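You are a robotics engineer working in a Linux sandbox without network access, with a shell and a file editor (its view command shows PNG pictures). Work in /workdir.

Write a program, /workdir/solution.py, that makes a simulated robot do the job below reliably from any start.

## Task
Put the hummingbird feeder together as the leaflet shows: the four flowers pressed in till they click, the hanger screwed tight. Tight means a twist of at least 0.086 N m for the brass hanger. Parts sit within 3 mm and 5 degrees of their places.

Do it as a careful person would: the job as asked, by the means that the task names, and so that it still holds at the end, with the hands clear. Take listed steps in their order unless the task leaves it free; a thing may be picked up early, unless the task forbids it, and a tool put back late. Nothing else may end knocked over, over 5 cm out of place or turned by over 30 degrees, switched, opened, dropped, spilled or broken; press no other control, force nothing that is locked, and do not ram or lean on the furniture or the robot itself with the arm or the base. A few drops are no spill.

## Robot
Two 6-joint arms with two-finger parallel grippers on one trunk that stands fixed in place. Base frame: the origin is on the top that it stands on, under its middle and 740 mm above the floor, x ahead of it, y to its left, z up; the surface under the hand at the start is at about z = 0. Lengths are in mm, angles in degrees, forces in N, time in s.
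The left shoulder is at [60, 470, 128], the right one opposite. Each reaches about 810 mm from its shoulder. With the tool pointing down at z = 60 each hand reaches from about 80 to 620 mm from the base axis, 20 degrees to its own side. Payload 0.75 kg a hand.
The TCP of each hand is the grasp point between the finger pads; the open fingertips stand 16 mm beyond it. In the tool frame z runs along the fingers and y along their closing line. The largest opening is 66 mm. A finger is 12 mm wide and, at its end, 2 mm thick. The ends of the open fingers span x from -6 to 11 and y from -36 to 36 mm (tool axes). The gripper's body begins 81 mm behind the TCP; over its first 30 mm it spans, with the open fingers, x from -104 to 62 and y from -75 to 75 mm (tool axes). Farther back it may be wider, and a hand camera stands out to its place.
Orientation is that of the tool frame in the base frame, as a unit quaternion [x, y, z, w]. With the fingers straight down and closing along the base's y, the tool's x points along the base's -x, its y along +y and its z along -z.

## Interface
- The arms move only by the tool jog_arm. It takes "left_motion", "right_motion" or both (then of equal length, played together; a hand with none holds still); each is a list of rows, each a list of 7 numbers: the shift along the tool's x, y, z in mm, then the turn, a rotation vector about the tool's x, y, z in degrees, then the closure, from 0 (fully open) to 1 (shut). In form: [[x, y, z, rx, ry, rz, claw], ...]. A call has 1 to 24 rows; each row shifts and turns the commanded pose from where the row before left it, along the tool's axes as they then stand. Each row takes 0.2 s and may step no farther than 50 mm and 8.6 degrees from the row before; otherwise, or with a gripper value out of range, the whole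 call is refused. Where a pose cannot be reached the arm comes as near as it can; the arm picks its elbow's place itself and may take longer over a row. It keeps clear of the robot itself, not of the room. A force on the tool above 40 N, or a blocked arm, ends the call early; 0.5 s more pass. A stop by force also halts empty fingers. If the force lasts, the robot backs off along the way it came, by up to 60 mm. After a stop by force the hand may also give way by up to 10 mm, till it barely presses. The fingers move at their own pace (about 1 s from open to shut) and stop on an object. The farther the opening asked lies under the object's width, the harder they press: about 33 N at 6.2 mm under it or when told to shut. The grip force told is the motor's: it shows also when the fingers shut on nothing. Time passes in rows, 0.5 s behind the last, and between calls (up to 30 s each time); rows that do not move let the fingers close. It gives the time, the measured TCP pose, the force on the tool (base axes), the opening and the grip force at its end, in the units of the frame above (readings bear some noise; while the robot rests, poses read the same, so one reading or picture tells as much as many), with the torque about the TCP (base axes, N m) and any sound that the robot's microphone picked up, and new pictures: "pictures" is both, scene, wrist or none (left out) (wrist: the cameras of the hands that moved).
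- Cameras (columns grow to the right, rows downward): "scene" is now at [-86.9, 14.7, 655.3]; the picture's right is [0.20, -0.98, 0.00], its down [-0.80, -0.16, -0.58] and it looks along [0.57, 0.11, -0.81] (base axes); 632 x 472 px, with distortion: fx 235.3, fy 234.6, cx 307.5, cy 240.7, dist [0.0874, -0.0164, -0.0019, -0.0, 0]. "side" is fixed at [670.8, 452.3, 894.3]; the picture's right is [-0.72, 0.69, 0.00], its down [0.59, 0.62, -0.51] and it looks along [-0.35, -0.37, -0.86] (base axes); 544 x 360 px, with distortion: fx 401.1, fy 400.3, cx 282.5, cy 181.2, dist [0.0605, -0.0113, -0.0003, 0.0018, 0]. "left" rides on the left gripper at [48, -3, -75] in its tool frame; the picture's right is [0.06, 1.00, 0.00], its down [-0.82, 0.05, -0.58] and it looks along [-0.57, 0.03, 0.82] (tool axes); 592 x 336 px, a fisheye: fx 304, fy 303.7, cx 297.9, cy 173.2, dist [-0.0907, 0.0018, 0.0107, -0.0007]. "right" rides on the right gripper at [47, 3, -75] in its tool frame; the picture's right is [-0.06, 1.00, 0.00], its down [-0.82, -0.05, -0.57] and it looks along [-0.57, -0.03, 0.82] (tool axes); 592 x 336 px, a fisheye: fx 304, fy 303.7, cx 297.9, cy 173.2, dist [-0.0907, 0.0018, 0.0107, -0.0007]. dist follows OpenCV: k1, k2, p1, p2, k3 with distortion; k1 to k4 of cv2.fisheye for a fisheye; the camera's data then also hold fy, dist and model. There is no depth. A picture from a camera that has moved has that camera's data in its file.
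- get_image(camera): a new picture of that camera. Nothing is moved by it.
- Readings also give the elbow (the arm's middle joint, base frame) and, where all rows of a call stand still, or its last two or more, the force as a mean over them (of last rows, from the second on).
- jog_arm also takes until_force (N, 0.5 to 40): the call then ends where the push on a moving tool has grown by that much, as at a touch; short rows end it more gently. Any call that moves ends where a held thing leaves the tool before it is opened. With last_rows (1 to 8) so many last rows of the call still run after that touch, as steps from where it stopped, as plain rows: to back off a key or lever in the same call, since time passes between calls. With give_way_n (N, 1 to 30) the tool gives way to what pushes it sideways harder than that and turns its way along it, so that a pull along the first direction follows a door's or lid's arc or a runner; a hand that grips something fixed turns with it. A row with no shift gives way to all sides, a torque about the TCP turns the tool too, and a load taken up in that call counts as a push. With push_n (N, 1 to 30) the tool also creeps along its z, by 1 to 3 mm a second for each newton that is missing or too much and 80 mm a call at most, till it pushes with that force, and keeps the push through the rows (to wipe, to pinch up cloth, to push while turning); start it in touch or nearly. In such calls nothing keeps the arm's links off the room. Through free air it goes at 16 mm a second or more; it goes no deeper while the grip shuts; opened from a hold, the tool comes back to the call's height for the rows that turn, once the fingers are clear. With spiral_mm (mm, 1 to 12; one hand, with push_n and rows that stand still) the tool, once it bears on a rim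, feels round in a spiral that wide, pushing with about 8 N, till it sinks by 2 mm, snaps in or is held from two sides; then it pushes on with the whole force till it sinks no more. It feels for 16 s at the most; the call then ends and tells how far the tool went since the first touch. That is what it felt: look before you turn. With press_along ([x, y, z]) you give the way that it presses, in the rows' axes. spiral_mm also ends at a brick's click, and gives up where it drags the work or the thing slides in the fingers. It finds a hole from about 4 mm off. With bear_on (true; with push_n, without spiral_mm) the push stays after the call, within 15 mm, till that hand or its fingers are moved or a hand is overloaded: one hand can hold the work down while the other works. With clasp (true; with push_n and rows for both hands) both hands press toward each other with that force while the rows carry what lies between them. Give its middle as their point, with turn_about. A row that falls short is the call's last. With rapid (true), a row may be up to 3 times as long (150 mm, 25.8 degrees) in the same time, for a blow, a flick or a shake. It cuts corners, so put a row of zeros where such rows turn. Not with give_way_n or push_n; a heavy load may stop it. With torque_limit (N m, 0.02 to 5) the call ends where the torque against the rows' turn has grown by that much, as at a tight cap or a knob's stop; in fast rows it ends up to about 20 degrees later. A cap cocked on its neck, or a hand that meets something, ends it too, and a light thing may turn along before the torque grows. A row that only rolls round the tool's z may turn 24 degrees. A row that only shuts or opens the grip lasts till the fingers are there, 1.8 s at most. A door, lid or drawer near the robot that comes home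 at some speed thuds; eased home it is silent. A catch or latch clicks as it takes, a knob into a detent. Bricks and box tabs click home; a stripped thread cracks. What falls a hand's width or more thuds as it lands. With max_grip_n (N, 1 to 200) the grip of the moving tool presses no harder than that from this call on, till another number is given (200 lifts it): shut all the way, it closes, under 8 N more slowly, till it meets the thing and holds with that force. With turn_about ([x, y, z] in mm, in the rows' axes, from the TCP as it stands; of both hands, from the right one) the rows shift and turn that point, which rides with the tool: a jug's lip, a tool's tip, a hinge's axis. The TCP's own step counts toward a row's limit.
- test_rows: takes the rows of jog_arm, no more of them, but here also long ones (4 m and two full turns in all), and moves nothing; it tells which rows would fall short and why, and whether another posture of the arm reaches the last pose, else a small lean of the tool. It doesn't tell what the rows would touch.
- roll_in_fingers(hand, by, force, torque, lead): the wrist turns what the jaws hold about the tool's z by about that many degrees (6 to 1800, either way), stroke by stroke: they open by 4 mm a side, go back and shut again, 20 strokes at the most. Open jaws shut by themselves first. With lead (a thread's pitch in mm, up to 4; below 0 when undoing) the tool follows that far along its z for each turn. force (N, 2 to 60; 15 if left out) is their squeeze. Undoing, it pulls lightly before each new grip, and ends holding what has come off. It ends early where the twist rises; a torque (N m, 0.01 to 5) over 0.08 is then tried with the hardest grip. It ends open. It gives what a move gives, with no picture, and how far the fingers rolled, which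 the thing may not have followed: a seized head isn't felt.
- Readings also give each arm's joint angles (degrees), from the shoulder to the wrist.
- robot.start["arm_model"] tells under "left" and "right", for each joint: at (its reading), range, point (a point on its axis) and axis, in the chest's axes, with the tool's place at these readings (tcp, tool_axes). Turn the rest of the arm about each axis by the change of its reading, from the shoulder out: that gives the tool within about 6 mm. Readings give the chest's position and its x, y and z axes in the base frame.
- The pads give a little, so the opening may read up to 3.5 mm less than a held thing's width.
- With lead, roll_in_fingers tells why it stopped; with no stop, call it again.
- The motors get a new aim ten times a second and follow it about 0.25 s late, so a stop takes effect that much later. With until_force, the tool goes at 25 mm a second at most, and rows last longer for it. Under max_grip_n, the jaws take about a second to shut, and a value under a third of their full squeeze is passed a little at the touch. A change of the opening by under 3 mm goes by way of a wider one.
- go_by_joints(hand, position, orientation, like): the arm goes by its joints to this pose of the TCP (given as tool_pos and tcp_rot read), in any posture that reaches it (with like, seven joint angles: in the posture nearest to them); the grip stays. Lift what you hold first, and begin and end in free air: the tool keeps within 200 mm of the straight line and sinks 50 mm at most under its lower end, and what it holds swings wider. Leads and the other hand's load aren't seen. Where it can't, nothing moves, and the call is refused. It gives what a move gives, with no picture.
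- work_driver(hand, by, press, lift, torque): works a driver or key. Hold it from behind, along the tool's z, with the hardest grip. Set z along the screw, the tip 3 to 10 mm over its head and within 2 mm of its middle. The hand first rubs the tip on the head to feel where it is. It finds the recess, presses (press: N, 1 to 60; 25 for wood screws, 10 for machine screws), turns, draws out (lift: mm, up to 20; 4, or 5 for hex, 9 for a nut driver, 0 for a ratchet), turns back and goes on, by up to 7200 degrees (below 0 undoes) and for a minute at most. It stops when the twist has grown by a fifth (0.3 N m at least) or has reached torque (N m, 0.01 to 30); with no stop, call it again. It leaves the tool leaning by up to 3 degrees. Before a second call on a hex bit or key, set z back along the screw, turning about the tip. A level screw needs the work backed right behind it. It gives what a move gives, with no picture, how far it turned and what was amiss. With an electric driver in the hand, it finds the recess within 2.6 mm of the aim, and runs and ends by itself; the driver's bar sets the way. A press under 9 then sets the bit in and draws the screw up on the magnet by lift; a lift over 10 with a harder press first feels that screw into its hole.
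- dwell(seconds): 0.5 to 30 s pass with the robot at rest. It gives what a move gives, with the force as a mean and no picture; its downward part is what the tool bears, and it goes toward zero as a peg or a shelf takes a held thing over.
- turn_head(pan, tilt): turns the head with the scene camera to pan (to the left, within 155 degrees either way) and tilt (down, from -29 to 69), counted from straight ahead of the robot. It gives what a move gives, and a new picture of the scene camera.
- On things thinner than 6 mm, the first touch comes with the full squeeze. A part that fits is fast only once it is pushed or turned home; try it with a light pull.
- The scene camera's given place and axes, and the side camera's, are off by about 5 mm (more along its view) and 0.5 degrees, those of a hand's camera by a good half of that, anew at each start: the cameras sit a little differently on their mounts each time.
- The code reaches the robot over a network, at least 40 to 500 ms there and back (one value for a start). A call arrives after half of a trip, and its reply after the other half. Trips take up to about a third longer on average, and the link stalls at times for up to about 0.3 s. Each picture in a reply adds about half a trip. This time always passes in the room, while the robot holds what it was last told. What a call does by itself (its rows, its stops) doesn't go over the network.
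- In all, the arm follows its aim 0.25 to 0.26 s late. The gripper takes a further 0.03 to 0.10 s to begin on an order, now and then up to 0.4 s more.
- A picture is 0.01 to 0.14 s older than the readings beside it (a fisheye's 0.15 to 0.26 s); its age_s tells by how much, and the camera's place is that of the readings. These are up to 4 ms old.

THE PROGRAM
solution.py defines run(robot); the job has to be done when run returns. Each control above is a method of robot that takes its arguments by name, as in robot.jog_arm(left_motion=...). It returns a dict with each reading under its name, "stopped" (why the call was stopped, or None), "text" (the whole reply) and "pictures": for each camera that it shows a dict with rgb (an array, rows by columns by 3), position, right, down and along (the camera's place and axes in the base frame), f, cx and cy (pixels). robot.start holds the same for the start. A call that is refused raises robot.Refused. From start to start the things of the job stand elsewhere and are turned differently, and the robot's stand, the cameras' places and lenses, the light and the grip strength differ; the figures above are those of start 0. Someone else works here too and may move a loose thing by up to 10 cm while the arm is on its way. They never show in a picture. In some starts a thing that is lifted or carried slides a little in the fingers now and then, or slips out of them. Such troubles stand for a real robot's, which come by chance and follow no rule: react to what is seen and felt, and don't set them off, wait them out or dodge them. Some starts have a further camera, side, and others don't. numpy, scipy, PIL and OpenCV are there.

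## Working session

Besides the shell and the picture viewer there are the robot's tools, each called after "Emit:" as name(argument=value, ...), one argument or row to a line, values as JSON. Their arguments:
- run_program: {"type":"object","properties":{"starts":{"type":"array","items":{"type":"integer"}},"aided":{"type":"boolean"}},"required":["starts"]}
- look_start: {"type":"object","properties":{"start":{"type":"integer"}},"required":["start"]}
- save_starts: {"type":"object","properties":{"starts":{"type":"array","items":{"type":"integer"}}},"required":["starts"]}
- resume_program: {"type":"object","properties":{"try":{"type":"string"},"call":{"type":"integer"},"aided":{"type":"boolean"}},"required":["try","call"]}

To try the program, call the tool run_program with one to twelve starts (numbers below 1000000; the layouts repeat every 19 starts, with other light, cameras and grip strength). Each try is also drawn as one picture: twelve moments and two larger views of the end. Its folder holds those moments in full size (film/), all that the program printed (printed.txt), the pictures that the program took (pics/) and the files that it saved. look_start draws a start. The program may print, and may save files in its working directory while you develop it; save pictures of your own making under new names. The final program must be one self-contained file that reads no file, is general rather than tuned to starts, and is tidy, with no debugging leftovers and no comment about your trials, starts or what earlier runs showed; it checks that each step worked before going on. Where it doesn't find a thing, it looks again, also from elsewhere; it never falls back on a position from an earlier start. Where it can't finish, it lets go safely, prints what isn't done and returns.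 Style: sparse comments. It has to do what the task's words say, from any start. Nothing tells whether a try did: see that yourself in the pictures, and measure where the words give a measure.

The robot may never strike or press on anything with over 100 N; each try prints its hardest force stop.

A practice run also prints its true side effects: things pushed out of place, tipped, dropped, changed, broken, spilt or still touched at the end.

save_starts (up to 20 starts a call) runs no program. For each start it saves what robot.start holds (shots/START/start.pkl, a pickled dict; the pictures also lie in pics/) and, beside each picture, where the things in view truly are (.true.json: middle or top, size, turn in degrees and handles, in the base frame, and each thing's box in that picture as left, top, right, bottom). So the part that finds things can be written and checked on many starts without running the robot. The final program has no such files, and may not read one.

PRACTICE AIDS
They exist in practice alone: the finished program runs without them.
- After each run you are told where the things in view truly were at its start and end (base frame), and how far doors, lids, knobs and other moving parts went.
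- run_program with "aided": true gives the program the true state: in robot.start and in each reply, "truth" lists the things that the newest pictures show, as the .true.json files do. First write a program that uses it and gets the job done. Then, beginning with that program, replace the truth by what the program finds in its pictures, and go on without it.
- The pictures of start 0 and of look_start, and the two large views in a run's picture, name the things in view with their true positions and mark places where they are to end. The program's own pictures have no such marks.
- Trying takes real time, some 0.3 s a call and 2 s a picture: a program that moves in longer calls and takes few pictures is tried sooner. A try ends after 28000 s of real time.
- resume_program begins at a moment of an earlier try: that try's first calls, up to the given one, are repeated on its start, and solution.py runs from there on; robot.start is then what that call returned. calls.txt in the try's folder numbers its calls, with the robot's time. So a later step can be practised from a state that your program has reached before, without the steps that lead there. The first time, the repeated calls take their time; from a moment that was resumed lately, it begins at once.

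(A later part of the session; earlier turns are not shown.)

Emit:
run_program(
  starts=[3014,3015,3016,3017,3018,3019,3020,3021,3022,3023,3024,3025],
  aided=true,
)

```text
start 3014: the program ran to its end; ended at 620 s after 398 calls; force stops 0; side effects: none; picture: runs/019_start3014/film.png
truly, at the start (base frame, mm): feeder basin middle [188.0, 85.0, 39.0], turned -94.0 degrees; feeder cover middle [296.0, 356.0, 14.0], turned 4.0 degrees; ant guard cup middle [158.0, 284.0, 11.0], turned -44.0 degrees; brass hanger middle [189.0, -114.0, 58.0], turned -100.0 degrees; feeder flower middle [305.0, -188.0, 12.0], turned 166.0 degrees; feeder flower middle [423.0, -194.0, 12.0], turned -106.0 degrees; feeder flower middle [356.0, 9.0, 12.0], turned 140.0 degrees; feeder flower middle [137.0, -300.0, 12.0], turned -11.0 degrees; feeder leaflet middle [532.0, 138.0, 133.0], turned -88.0 degrees; drying board middle [188.0, -184.0, 14.0], turned -92.0 degrees
truly, at the end (base frame, mm): feeder basin middle [216.0, 13.0, 39.0], turned -119.0 degrees; feeder cover middle [216.0, 13.0, 34.0], turned -61.0 degrees; ant guard cup middle [216.0, 13.0, 59.0], turned -81.0 degrees; brass hanger middle [216.0, 13.0, 111.0], turned -147.0 degrees; feeder flower middle [239.0, -29.0, 35.0], turned -156.0 degrees; feeder flower middle [174.0, -10.0, 35.0], turned -36.0 degrees; feeder flower middle [193.0, 55.0, 35.0], turned 133.0 degrees; feeder flower middle [258.0, 36.0, 35.0], turned -67.0 degrees; drying board middle [187.0, -186.0, 14.0], turned -91.0 degrees; feeder leaflet middle [532.0, 138.0, 133.0], turned -88.0 degrees
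Fitted the cover, seen 1.0 mm from its place.
Fitted the flower, seen 1.0 mm from its place.
Fitted the flower, seen 1.2 mm from its place.
Fitted the flower, seen 0.6 mm from its place.
Fitted the flower, seen 0.9 mm from its place.
Fitted the ant guard cup, seen 0.9 mm from its place.
Fitted the hanger, seen 0.3 mm from its place.
The feeder is put together.

start 3015: the program ran to its end; ended at 876 s after 518 calls; force stops 0; side effects: none; picture: runs/019_start3015/film.png
truly, at the start (base frame, mm): feeder basin middle [313.0, 139.0, 39.0], turned 23.0 degrees; feeder cover middle [491.0, 415.0, 14.0], turned -10.0 degrees; ant guard cup middle [211.0, 311.0, 11.0], turned 120.0 degrees; brass hanger middle [408.0, -320.0, 42.0], turned 164.0 degrees; feeder flower middle [251.0, -240.0, 12.0], turned -22.0 degrees; feeder flower middle [516.0, -50.0, 12.0], turned -75.0 degrees; feeder flower middle [301.0, -316.0, 11.0], turned 151.0 degrees; feeder flower middle [537.0, 72.0, 12.0], turned -102.0 degrees; drying board middle [370.0, -180.0, 14.0], turned -90.0 degrees; feeder leaflet middle [712.0, 185.0, 133.0], turned -90.0 degrees
truly, at the end (base frame, mm): feeder basin middle [204.0, 2.0, 39.0], turned -10.0 degrees; feeder cover middle [203.0, 2.0, 34.0], turned -100.0 degrees; ant guard cup middle [203.0, 2.0, 59.0], turned 108.0 degrees; brass hanger middle [204.0, 2.0, 111.0], turned -143.0 degrees; feeder flower middle [195.0, -45.0, 35.0], turned 10.0 degrees; feeder flower middle [212.0, 50.0, 35.0], turned -45.0 degrees; feeder flower middle [250.0, -6.0, 35.0], turned -54.0 degrees; feeder flower middle [156.0, 11.0, 35.0], turned 34.0 degrees; drying board middle [370.0, -180.0, 14.0], turned -90.0 degrees
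Fitted the cover, seen 1.1 mm from its place.
Fitted the flower, seen 1.2 mm from its place.
Fitted the flower, seen 1.3 mm from its place.
Fitted the flower, seen 1.6 mm from its place.
Setback: the flower is not where it was
Fitted the flower, seen 1.8 mm from its place.
Fitted the ant guard cup, seen 1.3 mm from its place.
Fitted the hanger, seen 0.5 mm from its place.
The feeder is put together.

start 3016: the program ran to its end; ended at 638 s after 428 calls; force stops 0; side effects: none; picture: runs/019_start3016/film.png
truly, at the start (base frame, mm): feeder basin middle [391.0, 139.0, 39.0], turned -47.0 degrees; feeder cover middle [333.0, 458.0, 14.0], turned 11.0 degrees; ant guard cup middle [107.0, 206.0, 11.0], turned 146.0 degrees; brass hanger middle [277.0, -41.0, 42.0], turned 111.0 degrees; feeder flower middle [522.0, -113.0, 12.0], turned 160.0 degrees; feeder flower middle [480.0, -291.0, 12.0], turned -19.0 degrees; feeder flower middle [552.0, -35.0, 12.0], turned -150.0 degrees; feeder flower middle [536.0, -268.0, 12.0], turned 14.0 degrees; drying board middle [370.0, -180.0, 14.0], turned -90.0 degrees; feeder leaflet middle [707.0, 174.0, 133.0], turned -96.0 degrees
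truly, at the end (base frame, mm): feeder basin middle [197.0, 57.0, 39.0], turned -78.0 degrees; feeder cover middle [197.0, 56.0, 34.0], turned -49.0 degrees; ant guard cup middle [197.0, 57.0, 59.0], turned 131.0 degrees; brass hanger middle [197.0, 57.0, 111.0], turned 74.0 degrees; feeder flower middle [160.0, 25.0, 35.0], turned -154.0 degrees; feeder flower middle [228.0, 20.0, 35.0], turned 41.0 degrees; feeder flower middle [165.0, 92.0, 35.0], turned -170.0 degrees; feeder flower middle [233.0, 88.0, 35.0], turned 43.0 degrees; drying board middle [370.0, -180.0, 14.0], turned -90.0 degrees
Setback: the left arm stopped: stopped in row 9 (left hand): the held thing left the tool; the commanded pose is now the measured one
Fitted the cover, seen 1.4 mm from its place.
Fitted the flower, seen 1.1 mm from its place.
Setback: the flower has not clicked
Fitted the flower, seen 4.0 mm from its place.
Fitted the flower, seen 1.0 mm from its place.
Fitted the flower, seen 1.4 mm from its place.
Fitted the ant guard cup, seen 0.4 mm from its place.
Fitted the hanger, seen 0.7 mm from its place.
The feeder is put together.

start 3017: the program ran to its end; ended at 781 s after 484 calls; force stops 0; side effects: none; picture: runs/019_start3017/film.png
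truly, at the start (base frame, mm): feeder basin middle [422.0, 172.0, 39.0], turned 172.0 degrees; feeder cover middle [256.0, 422.0, 14.0], turned 160.0 degrees; ant guard cup middle [160.0, 174.0, 11.0], turned -150.0 degrees; brass hanger middle [235.0, -156.0, 42.0], turned -8.0 degrees; feeder flower middle [555.0, -47.0, 11.0], turned 31.0 degrees; feeder flower middle [305.0, -54.0, 12.0], turned 5.0 degrees; feeder flower middle [442.0, -315.0, 12.0], turned 79.0 degrees; feeder flower middle [211.0, -212.0, 12.0], turned 140.0 degrees; drying board middle [466.0, -121.0, 14.0], turned -85.0 degrees; feeder leaflet middle [672.0, 231.0, 133.0], turned -91.0 degrees
truly, at the end (base frame, mm): feeder basin middle [225.0, -10.0, 39.0], turned 124.0 degrees; feeder cover middle [225.0, -10.0, 34.0], turned 95.0 degrees; ant guard cup middle [225.0, -9.0, 59.0], turned -113.0 degrees; brass hanger middle [225.0, -10.0, 111.0], turned 37.0 degrees; feeder flower middle [220.0, 38.0, 35.0], turned -164.0 degrees; feeder flower middle [229.0, -58.0, 35.0], turned -64.0 degrees; feeder flower middle [177.0, -15.0, 35.0], turned 135.0 degrees; feeder flower middle [273.0, -6.0, 35.0], turned 110.0 degrees; drying board middle [466.0, -121.0, 14.0], turned -85.0 degrees
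Fitted the cover, seen 0.9 mm from its place.
Fitted the flower, seen 0.9 mm from its place.
Fitted the flower, seen 0.9 mm from its place.
Fitted the flower, seen 1.2 mm from its place.
Fitted the flower, seen 0.6 mm from its place.
Fitted the ant guard cup, seen 1.0 mm from its place.
Fitted the hanger, seen 0.3 mm from its place.
The feeder is put together.

start 3018: the program ran to its end; ended at 712 s after 459 calls; force stops 0; side effects: none; picture: runs/019_start3018/film.png
truly, at the start (base frame, mm): feeder basin middle [270.0, 27.0, 39.0], turned -166.0 degrees; feeder cover middle [366.0, 266.0, 14.0], turned 25.0 degrees; ant guard cup middle [195.0, 350.0, 11.0], turned -38.0 degrees; brass hanger middle [204.0, -259.0, 7.0], turned 124.0 degrees; feeder flower middle [521.0, -314.0, 12.0], turned -24.0 degrees; feeder flower middle [114.0, -92.0, 12.0], turned -85.0 degrees; feeder flower middle [504.0, -111.0, 12.0], turned -17.0 degrees; feeder flower middle [383.0, -393.0, 12.0], turned -28.0 degrees; drying board middle [320.0, -230.0, 14.0], turned -90.0 degrees; feeder leaflet middle [666.0, 159.0, 133.0], turned -91.0 degrees
truly, at the end (base frame, mm): feeder basin middle [245.0, -17.0, 39.0], turned 163.0 degrees; feeder cover middle [245.0, -18.0, 34.0], turned -16.0 degrees; ant guard cup middle [246.0, -17.0, 59.0], turned -58.0 degrees; brass hanger middle [245.0, -17.0, 111.0], turned 26.0 degrees; feeder flower middle [258.0, 29.0, 35.0], turned 36.0 degrees; feeder flower middle [232.0, -64.0, 35.0], turned -82.0 degrees; feeder flower middle [292.0, -31.0, 35.0], turned -176.0 degrees; feeder flower middle [199.0, -5.0, 35.0], turned -11.0 degrees; drying board middle [320.0, -230.0, 14.0], turned -90.0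 degrees
Fitted the cover, seen 0.9 mm from its place.
Fitted the flower, seen 1.8 mm from its place.
Fitted the flower, seen 1.1 mm from its place.
Fitted the flower, seen 0.7 mm from its place.
Fitted the flower, seen 1.0 mm from its place.
Fitted the ant guard cup, seen 1.0 mm from its place.
Fitted the hanger, seen 1.0 mm from its place.
The feeder is put together.

start 3019: the program ran to its end; ended at 811 s after 484 calls; force stops 0; side effects: none; picture: runs/019_start3019/film.png
truly, at the start (base frame, mm): feeder basin middle [362.0, 161.0, 39.0], turned -167.0 degrees; feeder cover middle [296.0, 410.0, 14.0], turned -29.0 degrees; ant guard cup middle [108.0, 98.0, 11.0], turned -137.0 degrees; brass hanger middle [222.0, -244.0, 42.0], turned -62.0 degrees; feeder flower middle [429.0, -167.0, 12.0], turned 6.0 degrees; feeder flower middle [487.0, -356.0, 12.0], turned 152.0 degrees; feeder flower middle [297.0, -4.0, 12.0], turned 53.0 degrees; feeder flower middle [129.0, -28.0, 12.0], turned -161.0 degrees; drying board middle [320.0, -230.0, 14.0], turned -90.0 degrees; feeder leaflet middle [643.0, 196.0, 133.0], turned -86.0 degrees
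truly, at the end (base frame, mm): feeder basin middle [240.0, -6.0, 39.0], turned 99.0 degrees; feeder cover middle [240.0, -5.0, 34.0], turned -141.0 degrees; ant guard cup middle [239.0, -6.0, 59.0], turned -167.0 degrees; brass hanger middle [240.0, -6.0, 111.0], turned 178.0 degrees; feeder flower middle [209.0, 32.0, 36.0], turned -19.0 degrees; feeder flower middle [270.0, -42.0, 35.0], turned 117.0 degrees; feeder flower middle [277.0, 25.0, 35.0], turned 28.0 degrees; feeder flower middle [203.0, -36.0, 35.0], turned -127.0 degrees; drying board middle [320.0, -230.0, 14.0], turned -90.0 degrees
Setback: the basin is not where it was
Fitted the cover, seen 0.6 mm from its place.
Fitted the flower, seen 0.3 mm from its place.
Fitted the flower, seen 1.1 mm from its place.
Fitted the flower, seen 2.0 mm from its place.
Fitted the flower, seen 1.9 mm from its place.
Fitted the ant guard cup, seen 0.3 mm from its place.
Fitted the hanger, seen 0.1 mm from its place.
The feeder is put together.

start 3020: the program ran to its end; ended at 670 s after 437 calls; force stops 0; side effects: none; picture: runs/019_start3020/film.png
truly, at the start (base frame, mm): feeder basin middle [269.0, -67.0, 39.0], turned 87.0 degrees; feeder cover middle [311.0, 308.0, 14.0], turned 20.0 degrees; ant guard cup middle [34.0, 245.0, 11.0], turned 120.0 degrees; brass hanger middle [86.0, -261.0, 42.0], turned -109.0 degrees; feeder flower middle [290.0, -525.0, 12.0], turned 124.0 degrees; feeder flower middle [364.0, -371.0, 12.0], turned -20.0 degrees; feeder flower middle [127.0, -329.0, 12.0], turned 104.0 degrees; feeder flower middle [420.0, -307.0, 12.0], turned -126.0 degrees; drying board middle [220.0, -330.0, 14.0], turned -90.0 degrees; canning jar middle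 [570.0, 800.0, 59.0], turned -101.0 degrees
truly, at the end (base frame, mm): feeder basin middle [208.0, -45.0, 39.0], turned 88.0 degrees; feeder cover middle [208.0, -45.0, 34.0], turned -32.0 degrees; ant guard cup middle [208.0, -45.0, 59.0], turned 155.0 degrees; brass hanger middle [208.0, -45.0, 111.0], turned -152.0 degrees; feeder flower middle [168.0, -19.0, 35.0], turned 132.0 degrees; feeder flower middle [249.0, -71.0, 35.0], turned -56.0 degrees; feeder flower middle [234.0, -5.0, 35.0], turned 104.0 degrees; feeder flower middle [183.0, -86.0, 35.0], turned 67.0 degrees; drying board middle [220.0, -330.0, 14.0], turned -90.0 degrees
Fitted the cover, seen 0.7 mm from its place.
Fitted the flower, seen 0.9 mm from its place.
Fitted the flower, seen 2.8 mm from its place.
Fitted the flower, seen 0.2 mm from its place.
Fitted the flower, seen 0.9 mm from its place.
Setback: no clear way for the left arm
Fitted the ant guard cup, seen 1.3 mm from its place.
Fitted the hanger, seen 0.4 mm from its place.
The feeder is put together.

start 3021: the program ran to its end; ended at 643 s after 412 calls; force stops 0; side effects: none; picture: runs/019_start3021/film.png
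truly, at the start (base frame, mm): feeder basin middle [440.0, 10.0, 39.0], turned 91.0 degrees; feeder cover middle [533.0, 336.0, 14.0], turned -132.0 degrees; ant guard cup middle [230.0, 251.0, 11.0], turned 48.0 degrees; brass hanger middle [263.0, -154.0, 42.0], turned -116.0 degrees; feeder flower middle [495.0, -237.0, 12.0], turned -26.0 degrees; feeder flower middle [479.0, -129.0, 12.0], turned 141.0 degrees; feeder flower middle [270.0, 10.0, 12.0], turned -39.0 degrees; feeder flower middle [238.0, -267.0, 12.0], turned 150.0 degrees; drying board middle [370.0, -280.0, 14.0], turned -90.0 degrees; feeder leaflet middle [651.0, -5.0, 133.0], turned -90.0 degrees
truly, at the end (base frame, mm): feeder basin middle [228.0, -7.0, 39.0], turned 45.0 degrees; feeder cover middle [227.0, -6.0, 34.0], turned 135.0 degrees; ant guard cup middle [228.0, -7.0, 59.0], turned 7.0 degrees; brass hanger middle [228.0, -7.0, 111.0], turned -148.0 degrees; feeder flower middle [261.0, -40.0, 35.0], turned -113.0 degrees; feeder flower middle [262.0, 27.0, 35.0], turned 75.0 degrees; feeder flower middle [194.0, 28.0, 35.0], turned -84.0 degrees; feeder flower middle [193.0, -40.0, 35.0], turned 180.0 degrees; drying board middle [370.0, -280.0, 14.0], turned -90.0 degrees
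Fitted the cover, seen 0.4 mm from its place.
Fitted the flower, seen 1.0 mm from its place.
Fitted the flower, seen 0.2 mm from its place.
Fitted the flower, seen 1.0 mm from its place.
Fitted the flower, seen 0.5 mm from its place.
Fitted the ant guard cup, seen 1.3 mm from its place.
Fitted the hanger, seen 0.5 mm from its place.
The feeder is put together.

start 3022: the program ran to its end; ended at 707 s after 456 calls; force stops 0; side effects: none; picture: runs/019_start3022/film.png
truly, at the start (base frame, mm): feeder basin middle [351.0, 80.0, 39.0], turned -38.0 degrees; feeder cover middle [306.0, 442.0, 14.0], turned -125.0 degrees; ant guard cup middle [132.0, 141.0, 11.0], turned 136.0 degrees; brass hanger middle [245.0, -99.0, 42.0], turned -54.0 degrees; feeder flower middle [479.0, -273.0, 12.0], turned 165.0 degrees; feeder flower middle [534.0, -28.0, 12.0], turned -167.0 degrees; feeder flower middle [241.0, -183.0, 12.0], turned -17.0 degrees; feeder flower middle [499.0, -217.0, 12.0], turned 159.0 degrees; drying board middle [370.0, -180.0, 14.0], turned -90.0 degrees; feeder leaflet middle [641.0, 309.0, 133.0], turned -86.0 degrees
truly, at the end (base frame, mm): feeder basin middle [213.0, -17.0, 39.0], turned -76.0 degrees; feeder cover middle [213.0, -17.0, 34.0], turned 166.0 degrees; ant guard cup middle [213.0, -17.0, 59.0], turned 147.0 degrees; brass hanger middle [213.0, -17.0, 111.0], turned -150.0 degrees; feeder flower middle [201.0, -64.0, 35.0], turned -122.0 degrees; feeder flower middle [225.0, 29.0, 35.0], turned 129.0 degrees; feeder flower middle [260.0, -29.0, 36.0], turned -59.0 degrees; feeder flower middle [167.0, -6.0, 35.0], turned 133.0 degrees; drying board middle [370.0, -180.0, 14.0], turned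 -90.0 degrees; feeder leaflet middle [641.0, 309.0, 133.0], turned -86.0 degrees
Fitted the cover, seen 1.3 mm from its place.
Fitted the flower, seen 2.8 mm from its place.
Fitted the flower, seen 1.0 mm from its place.
Fitted the flower, seen 0.6 mm from its place.
Fitted the flower, seen 1.2 mm from its place.
Fitted the ant guard cup, seen 1.1 mm from its place.
Fitted the hanger, seen 1.3 mm from its place.
The feeder is put together.

start 3023: the program ran to its end; ended at 717 s after 479 calls; force stops 0; side effects: none; picture: runs/019_start3023/film.png
truly, at the start (base frame, mm): feeder basin middle [402.0, 85.0, 39.0], turned -21.0 degrees; feeder cover middle [413.0, 483.0, 14.0], turned 17.0 degrees; ant guard cup middle [376.0, 285.0, 11.0], turned -107.0 degrees; brass hanger middle [400.0, -278.0, 58.0], turned 50.0 degrees; feeder flower middle [248.0, -258.0, 12.0], turned -168.0 degrees; feeder flower middle [496.0, -118.0, 12.0], turned 142.0 degrees; feeder flower middle [253.0, -342.0, 12.0], turned 149.0 degrees; feeder flower middle [211.0, -93.0, 12.0], turned 151.0 degrees; drying board middle [370.0, -180.0, 14.0], turned -90.0 degrees; feeder leaflet middle [675.0, 286.0, 133.0], turned -93.0 degrees
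truly, at the end (base frame, mm): feeder basin middle [222.0, -3.0, 39.0], turned -57.0 degrees; feeder cover middle [223.0, -3.0, 34.0], turned -57.0 degrees; ant guard cup middle [222.0, -3.0, 59.0], turned -175.0 degrees; brass hanger middle [222.0, -3.0, 111.0], turned 37.0 degrees; feeder flower middle [263.0, 23.0, 35.0], turned -58.0 degrees; feeder flower middle [249.0, -44.0, 35.0], turned -164.0 degrees; feeder flower middle [197.0, 37.0, 35.0], turned -146.0 degrees; feeder flower middle [183.0, -30.0, 35.0], turned 121.0 degrees; drying board middle [370.0, -180.0, 14.0], turned -90.0 degrees; feeder leaflet middle [675.0, 286.0, 133.0], turned -93.0 degrees
Fitted the cover, seen 0.7 mm from its place.
Fitted the flower, seen 0.4 mm from its place.
Fitted the flower, seen 1.7 mm from its place.
Fitted the flower, seen 0.6 mm from its place.
Fitted the flower, seen 0.9 mm from its place.
Fitted the ant guard cup, seen 1.3 mm from its place.
Fitted the hanger, seen 0.5 mm from its place.
The feeder is put together.

start 3024: the program ran to its end; ended at 791 s after 571 calls; force stops 0; side effects: none; picture: runs/019_start3024/film.png
truly, at the start (base frame, mm): feeder basin middle [412.0, 108.0, 39.0], turned 106.0 degrees; feeder cover middle [366.0, 336.0, 14.0], turned -11.0 degrees; ant guard cup middle [229.0, 131.0, 11.0], turned -50.0 degrees; brass hanger middle [492.0, -130.0, 58.0], turned -130.0 degrees; feeder flower middle [176.0, -215.0, 12.0], turned -58.0 degrees; feeder flower middle [481.0, -51.0, 12.0], turned 12.0 degrees; feeder flower middle [196.0, 10.0, 12.0], turned 7.0 degrees; feeder flower middle [249.0, 30.0, 12.0], turned -80.0 degrees; drying board middle [429.0, -213.0, 14.0], turned -112.0 degrees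; feeder leaflet middle [679.0, 279.0, 133.0], turned -86.0 degrees
truly, at the end (base frame, mm): feeder basin middle [222.0, -32.0, 39.0], turned 73.0 degrees; feeder cover middle [223.0, -32.0, 34.0], turned -45.0 degrees; ant guard cup middle [223.0, -32.0, 59.0], turned -65.0 degrees; brass hanger middle [222.0, -32.0, 111.0], turned -179.0 degrees; feeder flower middle [257.0, -66.0, 35.0], turned -40.0 degrees; feeder flower middle [189.0, 2.0, 35.0], turned -70.0 degrees; feeder flower middle [257.0, 2.0, 35.0], turned -41.0 degrees; feeder flower middle [189.0, -65.0, 35.0], turned -113.0 degrees; drying board middle [429.0, -213.0, 14.0], turned -112.0 degrees; feeder leaflet middle [679.0, 279.0, 133.0], turned -86.0 degrees
Fitted the cover, seen 0.4 mm from its place.
Fitted the flower, seen 1.3 mm from its place.
Fitted the flower, seen 0.7 mm from its place.
Fitted the flower, seen 0.3 mm from its place.
Fitted the flower, seen 1.0 mm from its place.
Fitted the ant guard cup, seen 0.5 mm from its place.
Setback: the hanger does not go in
Fitted the hanger, seen 0.5 mm from its place.
The feeder is put together.

start 3025: the program ran to its end; ended at 764 s after 442 calls; force stops 0; side effects: none; picture: runs/019_start3025/film.png
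truly, at the start (base frame, mm): feeder basin middle [379.0, 40.0, 39.0], turned -40.0 degrees; feeder cover middle [366.0, 303.0, 14.0], turned -106.0 degrees; ant guard cup middle [195.0, 213.0, 11.0], turned -179.0 degrees; brass hanger middle [322.0, -431.0, 7.0], turned -8.0 degrees; feeder flower middle [200.0, -162.0, 12.0], turned 3.0 degrees; feeder flower middle [488.0, -372.0, 12.0], turned -152.0 degrees; feeder flower middle [174.0, -216.0, 12.0], turned -8.0 degrees; feeder flower middle [458.0, -152.0, 12.0], turned 34.0 degrees; drying board middle [351.0, -271.0, 14.0], turned -89.0 degrees; feeder leaflet middle [709.0, 126.0, 133.0], turned -89.0 degrees
truly, at the end (base frame, mm): feeder basin middle [233.0, -25.0, 39.0], turned -115.0 degrees; feeder cover middle [233.0, -26.0, 34.0], turned -86.0 degrees; ant guard cup middle [233.0, -25.0, 59.0], turned -151.0 degrees; brass hanger middle [233.0, -25.0, 111.0], turned 22.0 degrees; feeder flower middle [237.0, -73.0, 35.0], turned -9.0 degrees; feeder flower middle [186.0, -29.0, 35.0], turned -114.0 degrees; feeder flower middle [230.0, 22.0, 35.0], turned -5.0 degrees; feeder flower middle [281.0, -22.0, 35.0], turned 38.0 degrees; drying board middle [351.0, -271.0, 14.0], turned -89.0 degrees
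Setback: the basin is not where it was
Fitted the cover, seen 0.3 mm from its place.
Fitted the flower, seen 0.7 mm from its place.
Fitted the flower, seen 0.6 mm from its place.
Fitted the flower, seen 0.8 mm from its place.
Fitted the flower, seen 0.4 mm from its place.
Fitted the ant guard cup, seen 0.7 mm from its place.
Setback: the hanger has left the fingers
Setback: the right arm stopped: stopped in row 1 (right hand): the held thing left the tool; the commanded pose is now the measured one
Setback: the hanger has left the fingers
Fitted the hanger, seen 1.3 mm from its place.
The feeder is put together.
```

```bash
cd /workdir; for f in t32 t34 t35 t36; do echo "--- $f"; head -c 600 $f.py; echo; done
```

```text
--- t32
# dev: per run and kind: dips needed, and relative measuring errors
import re,sys,glob,numpy as np
np.set_printoptions(precision=1,suppress=True,linewidth=200)
for d in sorted(glob.glob('runs/%s_start*'%sys.argv[1])):
    out=[];cur=None
    for l in open(d+'/notes.txt'):
        if ' enter ' in l: cur=dict(e=[],dips=0,kind='');out.append(cur)
        if cur is None: continue
        if 'dip ->' in l: cur['dips']+=1
        if 'measure ->' in l:
            e=[np.array(x.split(),float) for x in re.findall(r'err \[([^]]*)\]',l)]
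            cur['kind']=re.search(r'measure -> (\w+)',l)[1]
      
--- t34
# dev: true in-hand changes (slides) and things that moved while not held (shoves)
from dev import *
for d in sorted(glob.glob('runs/%s_start*'%sys.argv[1])):
    L=pickle.load(open(d+'/log.pkl','rb')); P=L['pics']; out=[]; last={}; prev=None
    for n,e in enumerate(P):
        if e['h']=='scene': 
            T=[(t['name'].split()[-1],np.array(t['centre'])) for t in e['truth']]
            if prev:
                gone=[(a,p) for a,p in prev if not any(a==b and norm(p-q)<8 for b,q in T)]
                new=[(a,p) for a,p in T if not any(a==b and norm(p-q)<8 for b,q in prev)]
               
--- t35
# dev: cover yaw against the basin over time (mod 30)
from dev import *
for d in sorted(glob.glob('runs/%s_start*'%sys.argv[1])):
    L=pickle.load(open(d+'/log.pkl','rb')); P=L['pics']; out=[]; last=None
    for n,e in enumerate(P):
        b,c=truth_of(e,'basin'),truth_of(e,'cover')
        if b and c and norm((np.array(b['centre'])-c['centre'])*LEVEL)<6:
            v=round(wrap(c['yaw']-b['yaw'],30))
            if last is None or abs(v-last)>1: out.append('p%d z%d b%d:%d'%(n,c['centre'][2],b['yaw'],v)); last=v
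    print(d[-3:],len(P),' '.join(out))

--- t36
# shares of the looks on the way to a grasp
import glob,re,sys,collections
S=collections.defaultdict(list)
for f in sorted(sum([glob.glob('runs/%s_*/notes.txt'%b) for b in sys.argv[1:]],[])):
    on=None
    for l in open(f):
        m=re.search(r'reach_for \w+ (\w+)<[^>]* t([\d.]+)> (grip\d+)',l)
        if m: on=(m[1],'up' if float(m[2])<10 else 'other',m[3]); seq={}
        elif on and ('close_on' in l or 'SETBACK' in l or 'press' in l): S[on].append((f[5:17],list(seq.values()))); on=None
        elif on:
            m=re.search(r'locate -> (p\d+) \w+ fit<[^>]*> ([\d.]+)/(\d+)',l)
         
```

```bash
cd /workdir; for d in runs/019_*; do echo $d snaps $(grep -c "snap" $d/notes.txt) "| last tw:" $(grep " tw " $d/notes.txt | tail -4 | awk '{print $6}') "| n tw" $(grep -c " tw " $d/notes.txt) "| median" $(grep " tw " $d/notes.txt | awk '{print $6}' | sort -n | awk '{a[NR]=$1}END{print a[int(NR/2)]}'); done; grep -h ">>" runs/019_*/notes.txt | sed 's/^\[[^]]*\] *//' | sed 's/[0-9.]\+/N/g' | sort | uniq -c | sort -rn | head -20 | cut -c1-220
```

```text
runs/019_start3014 snaps 4 | last tw: 0.28 0.35 0.40 -0.01 | n tw 62 | median 0.10
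runs/019_start3015 snaps 4 | last tw: 0.15 0.28 0.31 0.07 | n tw 60 | median 0.08
runs/019_start3016 snaps 4 | last tw: 0.12 0.29 0.33 0.11 | n tw 61 | median 0.08
runs/019_start3017 snaps 4 | last tw: 0.15 0.28 0.37 -0.04 | n tw 61 | median 0.09
runs/019_start3018 snaps 4 | last tw: 0.27 0.28 0.33 0.05 | n tw 65 | median 0.08
runs/019_start3019 snaps 4 | last tw: 0.26 0.29 0.32 0.05 | n tw 62 | median 0.09
runs/019_start3020 snaps 4 | last tw: 0.27 0.21 0.36 0.08 | n tw 62 | median 0.09
runs/019_start3021 snaps 4 | last tw: 0.28 0.35 0.34 0.01 | n tw 61 | median 0.09
runs/019_start3022 snaps 4 | last tw: 0.25 0.29 0.33 0.03 | n tw 63 | median 0.09
runs/019_start3023 snaps 4 | last tw: 0.16 0.29 0.33 0.10 | n tw 63 | median 0.09
runs/019_start3024 snaps 4 | last tw: 0.28 0.32 0.31 0.03 | n tw 61 | median 0.08
runs/019_start3025 snaps 4 | last tw: 0.25 0.31 0.38 0.02 | n tw 63 | median 0.10
     48 >> heard: snap
      2 >> heard: pop
      1 >> stopped in row N (right hand): the held thing left the tool; the commanded pose is now the measured one
      1 >> stopped in row N (left hand): the held thing left the tool; the commanded pose is now the measured one
```

```bash
cd /workdir; grep -n "pop" runs/019_*/notes.txt; n=$(grep -n " screw " runs/019_start3025/notes.txt | head -1 | cut -d: -f1); sed -n "$((n-30)),$((n+140))p" runs/019_start3025/notes.txt | cut -c1-230 | grep -v "locate ->"
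```

```text
runs/019_start3019/notes.txt:418:[244 405s p102]     >> heard: pop
runs/019_start3022/notes.txt:224:[134 202s p53]     >> heard: pop
[306 528s p123]   line -> right <187.9 -298.7 62.0 y-134 t180.0> err [ 0.5 -0.2 -0.8 -0.1  0.2 -0.3] F [ 2.8  3.7 -1.6]
[306 528s p123]  close_on right hanger<188.7 -299.1 -0.0 y46 t0.8>
[307 530s p123]   open -> right 0 4.70
[307 530s p123]  lift right
[308 532s p123]   line -> right <188.0 -298.9 81.2 y-135 t179.7> err [-0.2  0.1 -0.4 -0.4  0.1  0.2] F [-0.4 -0.6 -4. ]
[309 532s p124]  check_hold -> p124 hanger fit<187.3 -299.2 19.6 y46 t0.1> 0.59/26 in hand <-0.1 0.2 61.2 y180 t179.4> w 4.70
[309 532s p124]  plan -> 1 (grip66 0) <223.3 0.1 70.3 y0 t0.0> <223.3 0.1 132.3 y-120 t180.0> True
[309 532s p124]  mount right <223.3 0.1 70.3 y0 t0.0> <223.3 0.1 132.3 y-120 t180.0>
[310 535s p124]   travel -> right <223.8 0.5 156.7 y-120 t179.4> err [-0.7 -1.1  3.2  0.4 -0.1  0.3] [70.4 29.6 61.1 -0.7 91.   8. ]
[311 540s p124]   travel -> left <113.5 171.1 162.2 y124 t140.0> err [ 1.6  1.4  0.3  0.2  0.  -0.2] [-95.8 -27.6 138.4  39.1  42.4 -64.6]
[311 540s p124]   enter right <-0.0 0.0 57.9 y-104 t0.0>
[311 540s p124]    line_up right <-0.0 0.0 57.9 y-104 t0.0>
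[313 540s p126]      check_hold -> p125 hanger fit<223.3 1.2 99.2 y60 t0.6> 0.67/29 in hand <-0.9 0.2 61.2 y180 t179.4> w 4.70
[313 540s p126]     measure -> hanger<223.2 2.0 99.2 y60 t0.6> cover<223.4 1.3 19.6 y103 t0.0> rel <0.7 0.1 79.6 y-43 t0.6> (true [224.  -1. 140.] 60.00 1 (99.00 182.00) err [-0.9  2.5 -0.3]) (true [223.   0.  34.] -77.00 0 (20.00
[314 543s p126]     line -> right <223.7 0.4 143.7 y-120 t179.4> err [ 0.   0.3  2.2  0.1  0.  -0. ] F [0.6 0.7 2.5]
[316 543s p128]      check_hold -> p127 hanger fit<223.3 0.5 84.7 y60 t0.1> 0.67/29 in hand <-0.1 0.2 61.2 y180 t179.4> w 4.70
[316 543s p128]     measure -> hanger<223.6 1.5 84.8 y60 t0.1> cover<223.2 1.2 19.6 y104 t0.0> rel <0.2 -0.5 65.2 y-43 t0.1> (true [225.  -1. 126.] 60.00 0 (84.00 167.00) err [-1.4  2.4 -0.7]) (true [223.   0.  34.] -77.00 0 (20.0
[317 546s p128]    dip -> right 13.76 [ -0.9  -1.4 -10.5] F [-0.5 -3.7  7.1]
[319 546s p130]     check_hold -> p129 hanger fit<222.8 -0.1 74.3 y60 t1.1> 0.64/28 in hand <-0.9 0.2 61.2 y180 t179.4> w 4.70
[319 546s p130]    measure -> hanger<222.9 0.6 74.4 y60 t1.1> cover<224.5 -0.7 19.6 y103 t0.0> rel <1.6 1.3 54.8 y-43 t1.1> (true [224.  -1. 116.] 60.00 0 (74.00 157.00) err [-0.8  2.3 -1.1]) (true [224.  -2.  34.] -77.00 0 (20.00
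[319 546s p130]   screw right hanger<222.9 0.6 74.4 y60 t1.1>
[320 552s p130]    travel -> left <300.1 469.9 228.0 y180 t180.0> err [1.3 1.4 1.  0.4 0.3 0. ] [ -0.8 -21.6 111.9   3.1  89.9  -4.3]
[320 552s p130]    stroke right hanger<222.9 0.6 74.4 y60 t1.1>
[321 554s p130]     tw 37.17 0.11 [223.3   0.7 135.4] F [ 1.3  2.6 10.4] 4.70
[322 556s p130]     tw 67.06 0.08 [223.3   0.7 135.3] F [-0.5 -0.1  8.2] 4.70
[323 557s p130]     tw 96.81 0.11 [223.3   0.7 135.2] F [ 0.1  3.1 10.8] 4.70
[324 559s p130]     tw 127.22 0.10 [223.3   0.3 134.8] F [ 1.   4.6 11.9] 4.70
[325 561s p130]     tw 149.03 0.11 [223.3   0.3 134.8] F [ 1.2  4.9 11.8] 4.70
[326 562s p130]     tw 149.04 -0.07 [222.8  -0.7 134.8] F [ 0.1  3.8 -1.3] 4.70
[326 562s p130]    press -> right 2 <222.8 -0.7 134.8 y99 t178.8> F [ 0.1  3.8 -1.3] 4
[327 564s p130]    open -> right 50 50.20
[329 567s p131]    follow_feeder -> hanger<224.7 -3.0 73.7 y-81 t0.0> (true [224.  -2. 115.] -82.00 0 (74.00 157.00) err [ 0.7 -1.  -0.8])
[330 569s p131]    line -> right <224.7 -3.0 135.7 y-82 t180.0> err [ 1.8  0.   1.7  0.1 -0.2  0. ] F [-3.3 -9.5 -3.1]
[331 570s p131]    line -> right <224.7 -3.0 135.7 y-82 t180.0> err [ 0.5 -0.2 -0.1  0.1 -0.1  0. ] F [3.3 6.2 1.6]
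[331 570s p131]    close_on right hanger<224.7 -3.0 73.7 y-81 t0.0>
[332 572s p131]     open -> right 0 4.90
[332 572s p131]    stroke right hanger<224.7 -3.0 73.7 y-81 t0.0>
[333 574s p131]     tw -0.76 0.10 [222.6  -4.6 135.5] F [-1.9 -4.   6.2] 4.90
[334 576s p131]     tw 29.39 0.11 [220.7  -3.5 135.5] F [-1.2 -3.3  6.6] 4.90
[335 578s p131]     tw 59.33 0.13 [219.9  -2.2 135.1] F [ 0.7 -0.2  7. ] 4.90
[336 580s p131]     tw 89.66 0.11 [220.1  -1.5 135.1] F [0.6 4.3 9.1] 4.90
[337 582s p131]     tw 119.56 0.16 [221.1  -1.1 135. ] F [1.6 0.7 8.5] 4.90
[338 583s p131]     tw 149.49 0.08 [222.8  -1.3 135.1] F [ 2.5  3.9 11.2] 4.90
[339 585s p131]     tw 149.43 0.02 [222.6  -1.6 135. ] F [ 0.2 -1.2 -0.9] 4.90
[339 585s p131]    press -> right 2 <222.6 -1.6 135.0 y99 t179.7> F [ 0.2 -1.2 -0.9] 4
[340 586s p131]    open -> right 50 50.10
[342 590s p132]    follow_feeder -> hanger<225.0 -7.9 73.0 y99 t0.0> (true [224.  -7. 115.] 98.00 0 (73.00 156.00) err [ 1.  -0.9 -1.5])
[343 592s p132]    line -> right <225.0 -7.9 135.0 y-82 t180.0> err [-2.3  0.3 -0.6 -0.4 -0.  -0. ] F [2.7 8.4 0.9]
[344 593s p132]    line -> right <225.0 -7.9 135.0 y-82 t180.0> err [ 0.2 -0.1  0.3  0.1  0.  -0. ] F [3.2 8.9 0. ]
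[344 593s p132]    close_on right hanger<225.0 -7.9 73.0 y99 t0.0>
[345 595s p132]     open -> right 0 4.90
[345 595s p132]    stroke right hanger<225.0 -7.9 73.0 y99 t0.0>
[346 597s p132]     tw -1.00 0.11 [223.7  -8.7 134.9] F [ 2.2  3.7 12.9] 4.90
[347 599s p132]     tw 29.18 0.12 [222.7  -8.  135.1] F [ 1.1  4.2 11.3] 4.90
[348 600s p132]     tw 58.94 0.09 [222.3  -7.2 134.7] F [-3.  -3.7  6.1] 4.90
[349 602s p132]     tw 89.14 0.09 [222.4  -6.9 134.6] F [-0.7 -0.6  7.3] 4.90
[350 604s p132]     tw 119.12 0.08 [222.9  -6.6 134.7] F [-0.5 -0.9  6.9] 4.90
[351 606s p132]     tw 149.05 0.10 [223.8  -6.8 134.5] F [-1.4 -4.9  6. ] 4.90
[352 608s p132]     tw 149.12 -0.01 [223.6  -7.  134.5] F [0.6 2.4 1.1] 4.90
[352 608s p132]    press -> right 2 <223.6 -7.0 134.5 y99 t179.9> F [0.6 2.4 1.1] 4
[353 609s p132]    open -> right 50 50.50
[355 612s p133]    follow_feeder -> hanger<226.0 -11.6 72.1 y-81 t0.0> (true [225. -11. 114.] -81.00 0 (73.00 156.00) err [ 1.  -0.6 -1.4])
[356 614s p133]    line -> right <226.0 -11.6 134.1 y-81 t180.0> err [ 1.7  0.3 -0.3 -0.  -0.   0.1] F [ 3.6 10.2  0.8]
[357 616s p133]    line -> right <226.0 -11.6 134.1 y-81 t180.0> err [ 1.7 -0.2  1.   0.2 -0.1 -0.2] F [3.8 9.2 0.6]
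[358 617s p133]    line -> right <226.0 -11.6 134.1 y-81 t180.0> err [ 1.3 -1.   0.7 -0.1  0.  -0.2] F [1.6 0.7 2.3]
[358 617s p133]    close_on right hanger<226.0 -11.6 72.1 y-81 t0.0>
[359 619s p133]     open -> right 0 4.50
[359 619s p133]    stroke right hanger<226.0 -11.6 72.1 y-81 t0.0>
[360 621s p133]     tw -1.51 0.08 [224.1 -13.5 132.1] F [ 1.   2.7 12.9] 4.50
[361 623s p133]     tw 28.45 0.12 [222.3 -12.5 131.9] F [-1.5 -1.8  7.2] 4.50
[362 624s p133]     tw 58.48 0.09 [221.3 -10.3 131.8] F [1.3 4.1 8.2] 4.50
[363 626s p133]     tw 88.79 0.08 [220.9  -9.5 131.6] F [-0.3 -2.   6. ] 4.50
[364 628s p133]     tw 119.12 0.12 [222.5  -8.1 131.5] F [2.2 3.7 9.2] 4.50
[365 630s p133]     tw 149.37 0.12 [223.7  -8.3 131.4] F [ 0.1 -0.7  7.6] 4.50
[366 632s p133]     tw 149.37 0.09 [223.3  -9.1 131.4] F [-0.8 -3.1 -1.8] 4.50
[366 632s p133]    press -> right 2 <223.3 -9.1 131.4 y99 t179.2> F [-0.8 -3.1 -1.8] 4
[367 633s p133]    open -> right 50 50.50
[369 636s p134]    follow_feeder -> hanger<226.1 -15.6 71.5 y99 t0.0> (true [225. -15. 114.] 98.00 0 (72.00 155.00) err [ 1.1 -0.6 -2. ])
[370 638s p134]    line -> right <226.1 -15.6 133.5 y-82 t180.0> err [-1.4  1.1 -0.1 -0.1  0.1 -0.1] F [2.5 9.7 0.3]
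[371 640s p134]    line -> right <226.1 -15.6 133.5 y-82 t180.0> err [-0.7  0.6 -0.1 -0.2  0.1 -0.1] F [ 1.9  8.4 -0.2]
[371 640s p134]    close_on right hanger<226.1 -15.6 71.5 y99 t0.0>
[372 641s p134]     open -> right 0 4.70
[372 641s p134]    stroke right hanger<226.1 -15.6 71.5 y99 t0.0>
[373 643s p134]     tw -1.22 0.09 [224.6 -16.  133.1] F [ 1.9  4.6 12.4] 4.70
[374 645s p134]     tw 28.81 0.10 [223.7 -15.5 132.9] F [0.2 1.9 8.9] 4.70
[375 647s p134]     tw 58.98 0.10 [223.  -15.3 132.6] F [-0.1  0.3  8.2] 4.70
[376 649s p134]     tw 88.74 0.08 [223.2 -14.8 132.5] F [ 0.2 -0.8  6.6] 4.70
[377 651s p134]     tw 118.75 0.10 [223.9 -14.  132.7] F [2.4 3.9 8.7] 4.70
[378 652s p134]     tw 148.71 0.08 [224.8 -13.7 132.7] F [1.8 5.5 9.1] 4.70
[379 654s p134]     tw 148.71 0.03 [224.7 -14.3 132.5] F [ 0.9  0.9 -0.4] 4.70
[379 654s p134]    press -> right 2 <224.7 -14.3 132.5 y99 t179.5> F [ 0.9  0.9 -0.4] 4
[380 656s p134]    open -> right 50 50.00
[382 659s p135]    follow_feeder -> hanger<227.1 -19.1 70.9 y-81 t0.0> (true [226. -18. 113.] -81.00 0 (72.00 155.00) err [ 1.1 -1.1 -1.6])
[383 661s p135]    line -> right <227.1 -19.1 132.9 y-81 t180.0> err [-1.4 -1.1 -0.8 -0.  -0.   0. ] F [2.9 9.1 0.6]
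[384 662s p135]    line -> right <227.1 -19.1 132.9 y-81 t180.0> err [-0.4 -1.7 -0.7 -0.  -0.   0. ] F [-3.7 -6.2 -0.7]
[385 664s p135]    line -> right <227.1 -19.1 132.9 y-81 t180.0> err [ 0.2 -0.2  0.8  0.2  0.1  0. ] F [-4.1 -8.3 -2.3]
[385 664s p135]    close_on right hanger<227.1 -19.1 70.9 y-81 t0.0>
[386 665s p135]     open -> right 0 4.70
[386 665s p135]    stroke right hanger<227.1 -19.1 70.9 y-81 t0.0>
[387 667s p135]     tw -2.39 0.14 [226.7 -18.5 133.7] F [-1.3 -1.9  8. ] 4.70
[388 669s p135]     tw 28.05 0.09 [225.6 -18.1 133.6] F [-2.8 -6.   7.4] 4.70
[389 671s p135]     tw 57.82 0.10 [225.2 -16.8 133.5] F [-2.4 -5.3  5. ] 4.70
[390 673s p135]     tw 88.34 0.08 [225.3 -16.6 133.5] F [-2.1 -2.9  5.4] 4.70
[391 674s p135]     tw 118.18 0.10 [225.7 -16.7 133.4] F [-1.2 -2.5  5.9] 4.70
[392 676s p135]     tw 147.64 0.11 [226.6 -17.  133.5] F [-1.3 -3.4  5. ] 4.70
[393 678s p135]     tw 149.22 0.10 [226.7 -17.  133.5] F [-1.  -2.5  5.9] 4.70
[394 679s p135]     tw 149.22 -0.00 [226.5 -17.4 133.5] F [-2.4 -5.8 -3.6] 4.70
[394 679s p135]    press -> right 2 <226.5 -17.4 133.5 y98 t179.5> F [-2.4 -5.8 -3.6] 4
[395 681s p135]    open -> right 50 50.00
[397 684s p136]    follow_feeder -> hanger<229.0 -21.6 70.5 y98 t0.0> (true [227. -21. 113.] 98.00 0 (71.00 154.00) err [ 2.  -0.6 -2. ])
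[398 686s p136]    line -> right <229.0 -21.6 132.5 y-82 t180.0> err [-0.6  1.6 -0.5 -0.1  0.2 -0.1] F [2.7 9.7 1.6]
[399 687s p136]    line -> right <229.0 -21.6 132.5 y-82 t180.0> err [ 0.1  1.3 -0.  -0.1  0.2 -0.1] F [1.7 8.7 0.7]
[400 689s p136]    line -> right <229.0 -21.6 132.5 y-82 t180.0> err [ 0.5 -0.3 -0.2  0.1 -0.1  0.3] F [ 2.9 10.3  0.4]
[400 689s p136]    close_on right hanger<229.0 -21.6 70.5 y98 t0.0>
[401 690s p136]     open -> right 0 4.60
[401 690s p136]    stroke right hanger<229.0 -21.6 70.5 y98 t0.0>
[402 692s p136]     tw -1.93 0.11 [227.8 -22.5 132.3] F [ 0.5  3.3 10.8] 4.60
[403 694s p136]     tw 28.22 0.09 [226.5 -21.8 132.3] F [-1.  -1.4  8.3] 4.60
[404 696s p136]     tw 58.24 0.11 [225.4 -21.5 132. ] F [-0.2 -0.7  6.7] 4.60
[405 698s p136]     tw 88.27 0.13 [225.5 -21.2 131.9] F [-1.9 -4.2  5.2] 4.60
[406 700s p136]     tw 118.17 0.11 [226.5 -20.  132.1] F [-1.3 -4.5  6.3] 4.60
[407 701s p136]     tw 147.94 0.15 [228.2 -19.6 131.9] F [-0.6 -3.7  5.7] 4.60
[408 702s p136]     tw 149.60 0.14 [228.3 -19.7 131.9] F [0.6 0.8 7. ] 4.60
[409 704s p136]     tw 149.78 0.01 [228.2 -19.6 131.8] F [1.3 3.1 1.5] 4.60
[409 704s p136]    press -> right 2 <228.2 -19.6 131.8 y97 t179.9> F [1.3 3.1 1.5] 4
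[410 706s p136]    open -> right 50 50.40
[412 709s p137]    follow_feeder -> hanger<230.5 -25.1 70.3 y-83 t0.0> (true [229. -24. 112.] -83.00 0 (71.00 154.00) err [ 1.5 -1.1 -1.2])
[413 711s p137]    line -> right <230.5 -25.1 132.3 y-83 t180.0> err [-0.6 -0.   1.4  0.2 -0.1  0.2] F [ 3.1 10.   0.7]
[414 712s p137]    line -> right <230.5 -25.1 132.3 y-83 t180.0> err [-0.2  0.5  0.7 -0.  -0.  -0. ] F [-3.9 -8.4 -1.8]
[414 712s p137]    close_on right hanger<230.5 -25.1 70.3 y-83 t0.0>
[415 714s p137]     open -> right 0 4.60
[415 714s p137]    stroke right hanger<230.5 -25.1 70.3 y-83 t0.0>
[416 716s p137]     tw -1.08 0.10 [229.8 -24.3 132.9] F [ 1.3  3.3 12. ] 4.60
[417 718s p137]     tw 29.11 0.11 [229.  -23.6 132.6] F [ 0.   1.5 10.6] 4.60
[418 719s p137]     tw 59.09 0.11 [228.6 -23.  132.6] F [-0.4  0.3  7.6] 4.60
[419 721s p137]     tw 89.00 0.11 [229.  -22.2 132.4] F [ 2.2  5.7 11.1] 4.60
[420 723s p137]     tw 118.95 0.11 [229.3 -22.1 132.3] F [-1.1  0.1  6.9] 4.60
[421 725s p137]     tw 148.92 0.08 [229.9 -22.2 132.2] F [0.3 2.2 7.4] 4.60
[422 726s p137]     tw 149.02 -0.04 [229.8 -22.1 132.2] F [-0.4 -1.5 -0.2] 4.60
[422 726s p137]    press -> right 2 <229.8 -22.1 132.2 y98 t179.3> F [-0.4 -1.5 -0.2] 4
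[423 728s p137]    open -> right 50 50.20
[425 731s p138]    follow_feeder -> hanger<232.5 -25.9 70.3 y98 t0.0> (true [231. -25. 112.] 97.00 0 (70.00 153.00) err [ 1.5 -0.9 -1.2])
[426 733s p138]    line -> right <232.5 -25.9 132.3 y-83 t180.0> err [-0.5  0.4  0.1 -0.  -0.2  0.2] F [ 1.9  6.  -1. ]
[426 733s p138]    close_on right hanger<232.5 -25.9 70.3 y98 t0.0>
[427 735s p138]     open -> right 0 4.60
[427 735s p138]    stroke right hanger<232.5 -25.9 70.3 y98 t0.0>
[428 737s p138]     tw -1.62 0.13 [231.5 -25.8 132.5] F [-0.1 -0.3 11. ] 4.60
[429 739s p138]     tw 28.19 0.22 [230.6 -25.5 132.6] F [-1.6 -1.5  7.7] 4.60
[430 740s p138]     tw 33.92 0.25 [230.6 -25.4 132.6] F [ 1.1  2.4 15.2] 4.60
[431 741s p138]     tw 40.08 0.31 [230.5 -25.2 132.5] F [ 0.3  1.  13.6] 4.70
[432 742s p138]     tw 46.09 0.38 [230.5 -25.1 132.5] F [ 1.4  0.9 14.5] 4.70
[432 742s p138]    let_go right
[433 744s p138]      tw 46.19 0.02 [230.  -24.7 132.1] F [0.4 2.9 1.5] 4.60
```

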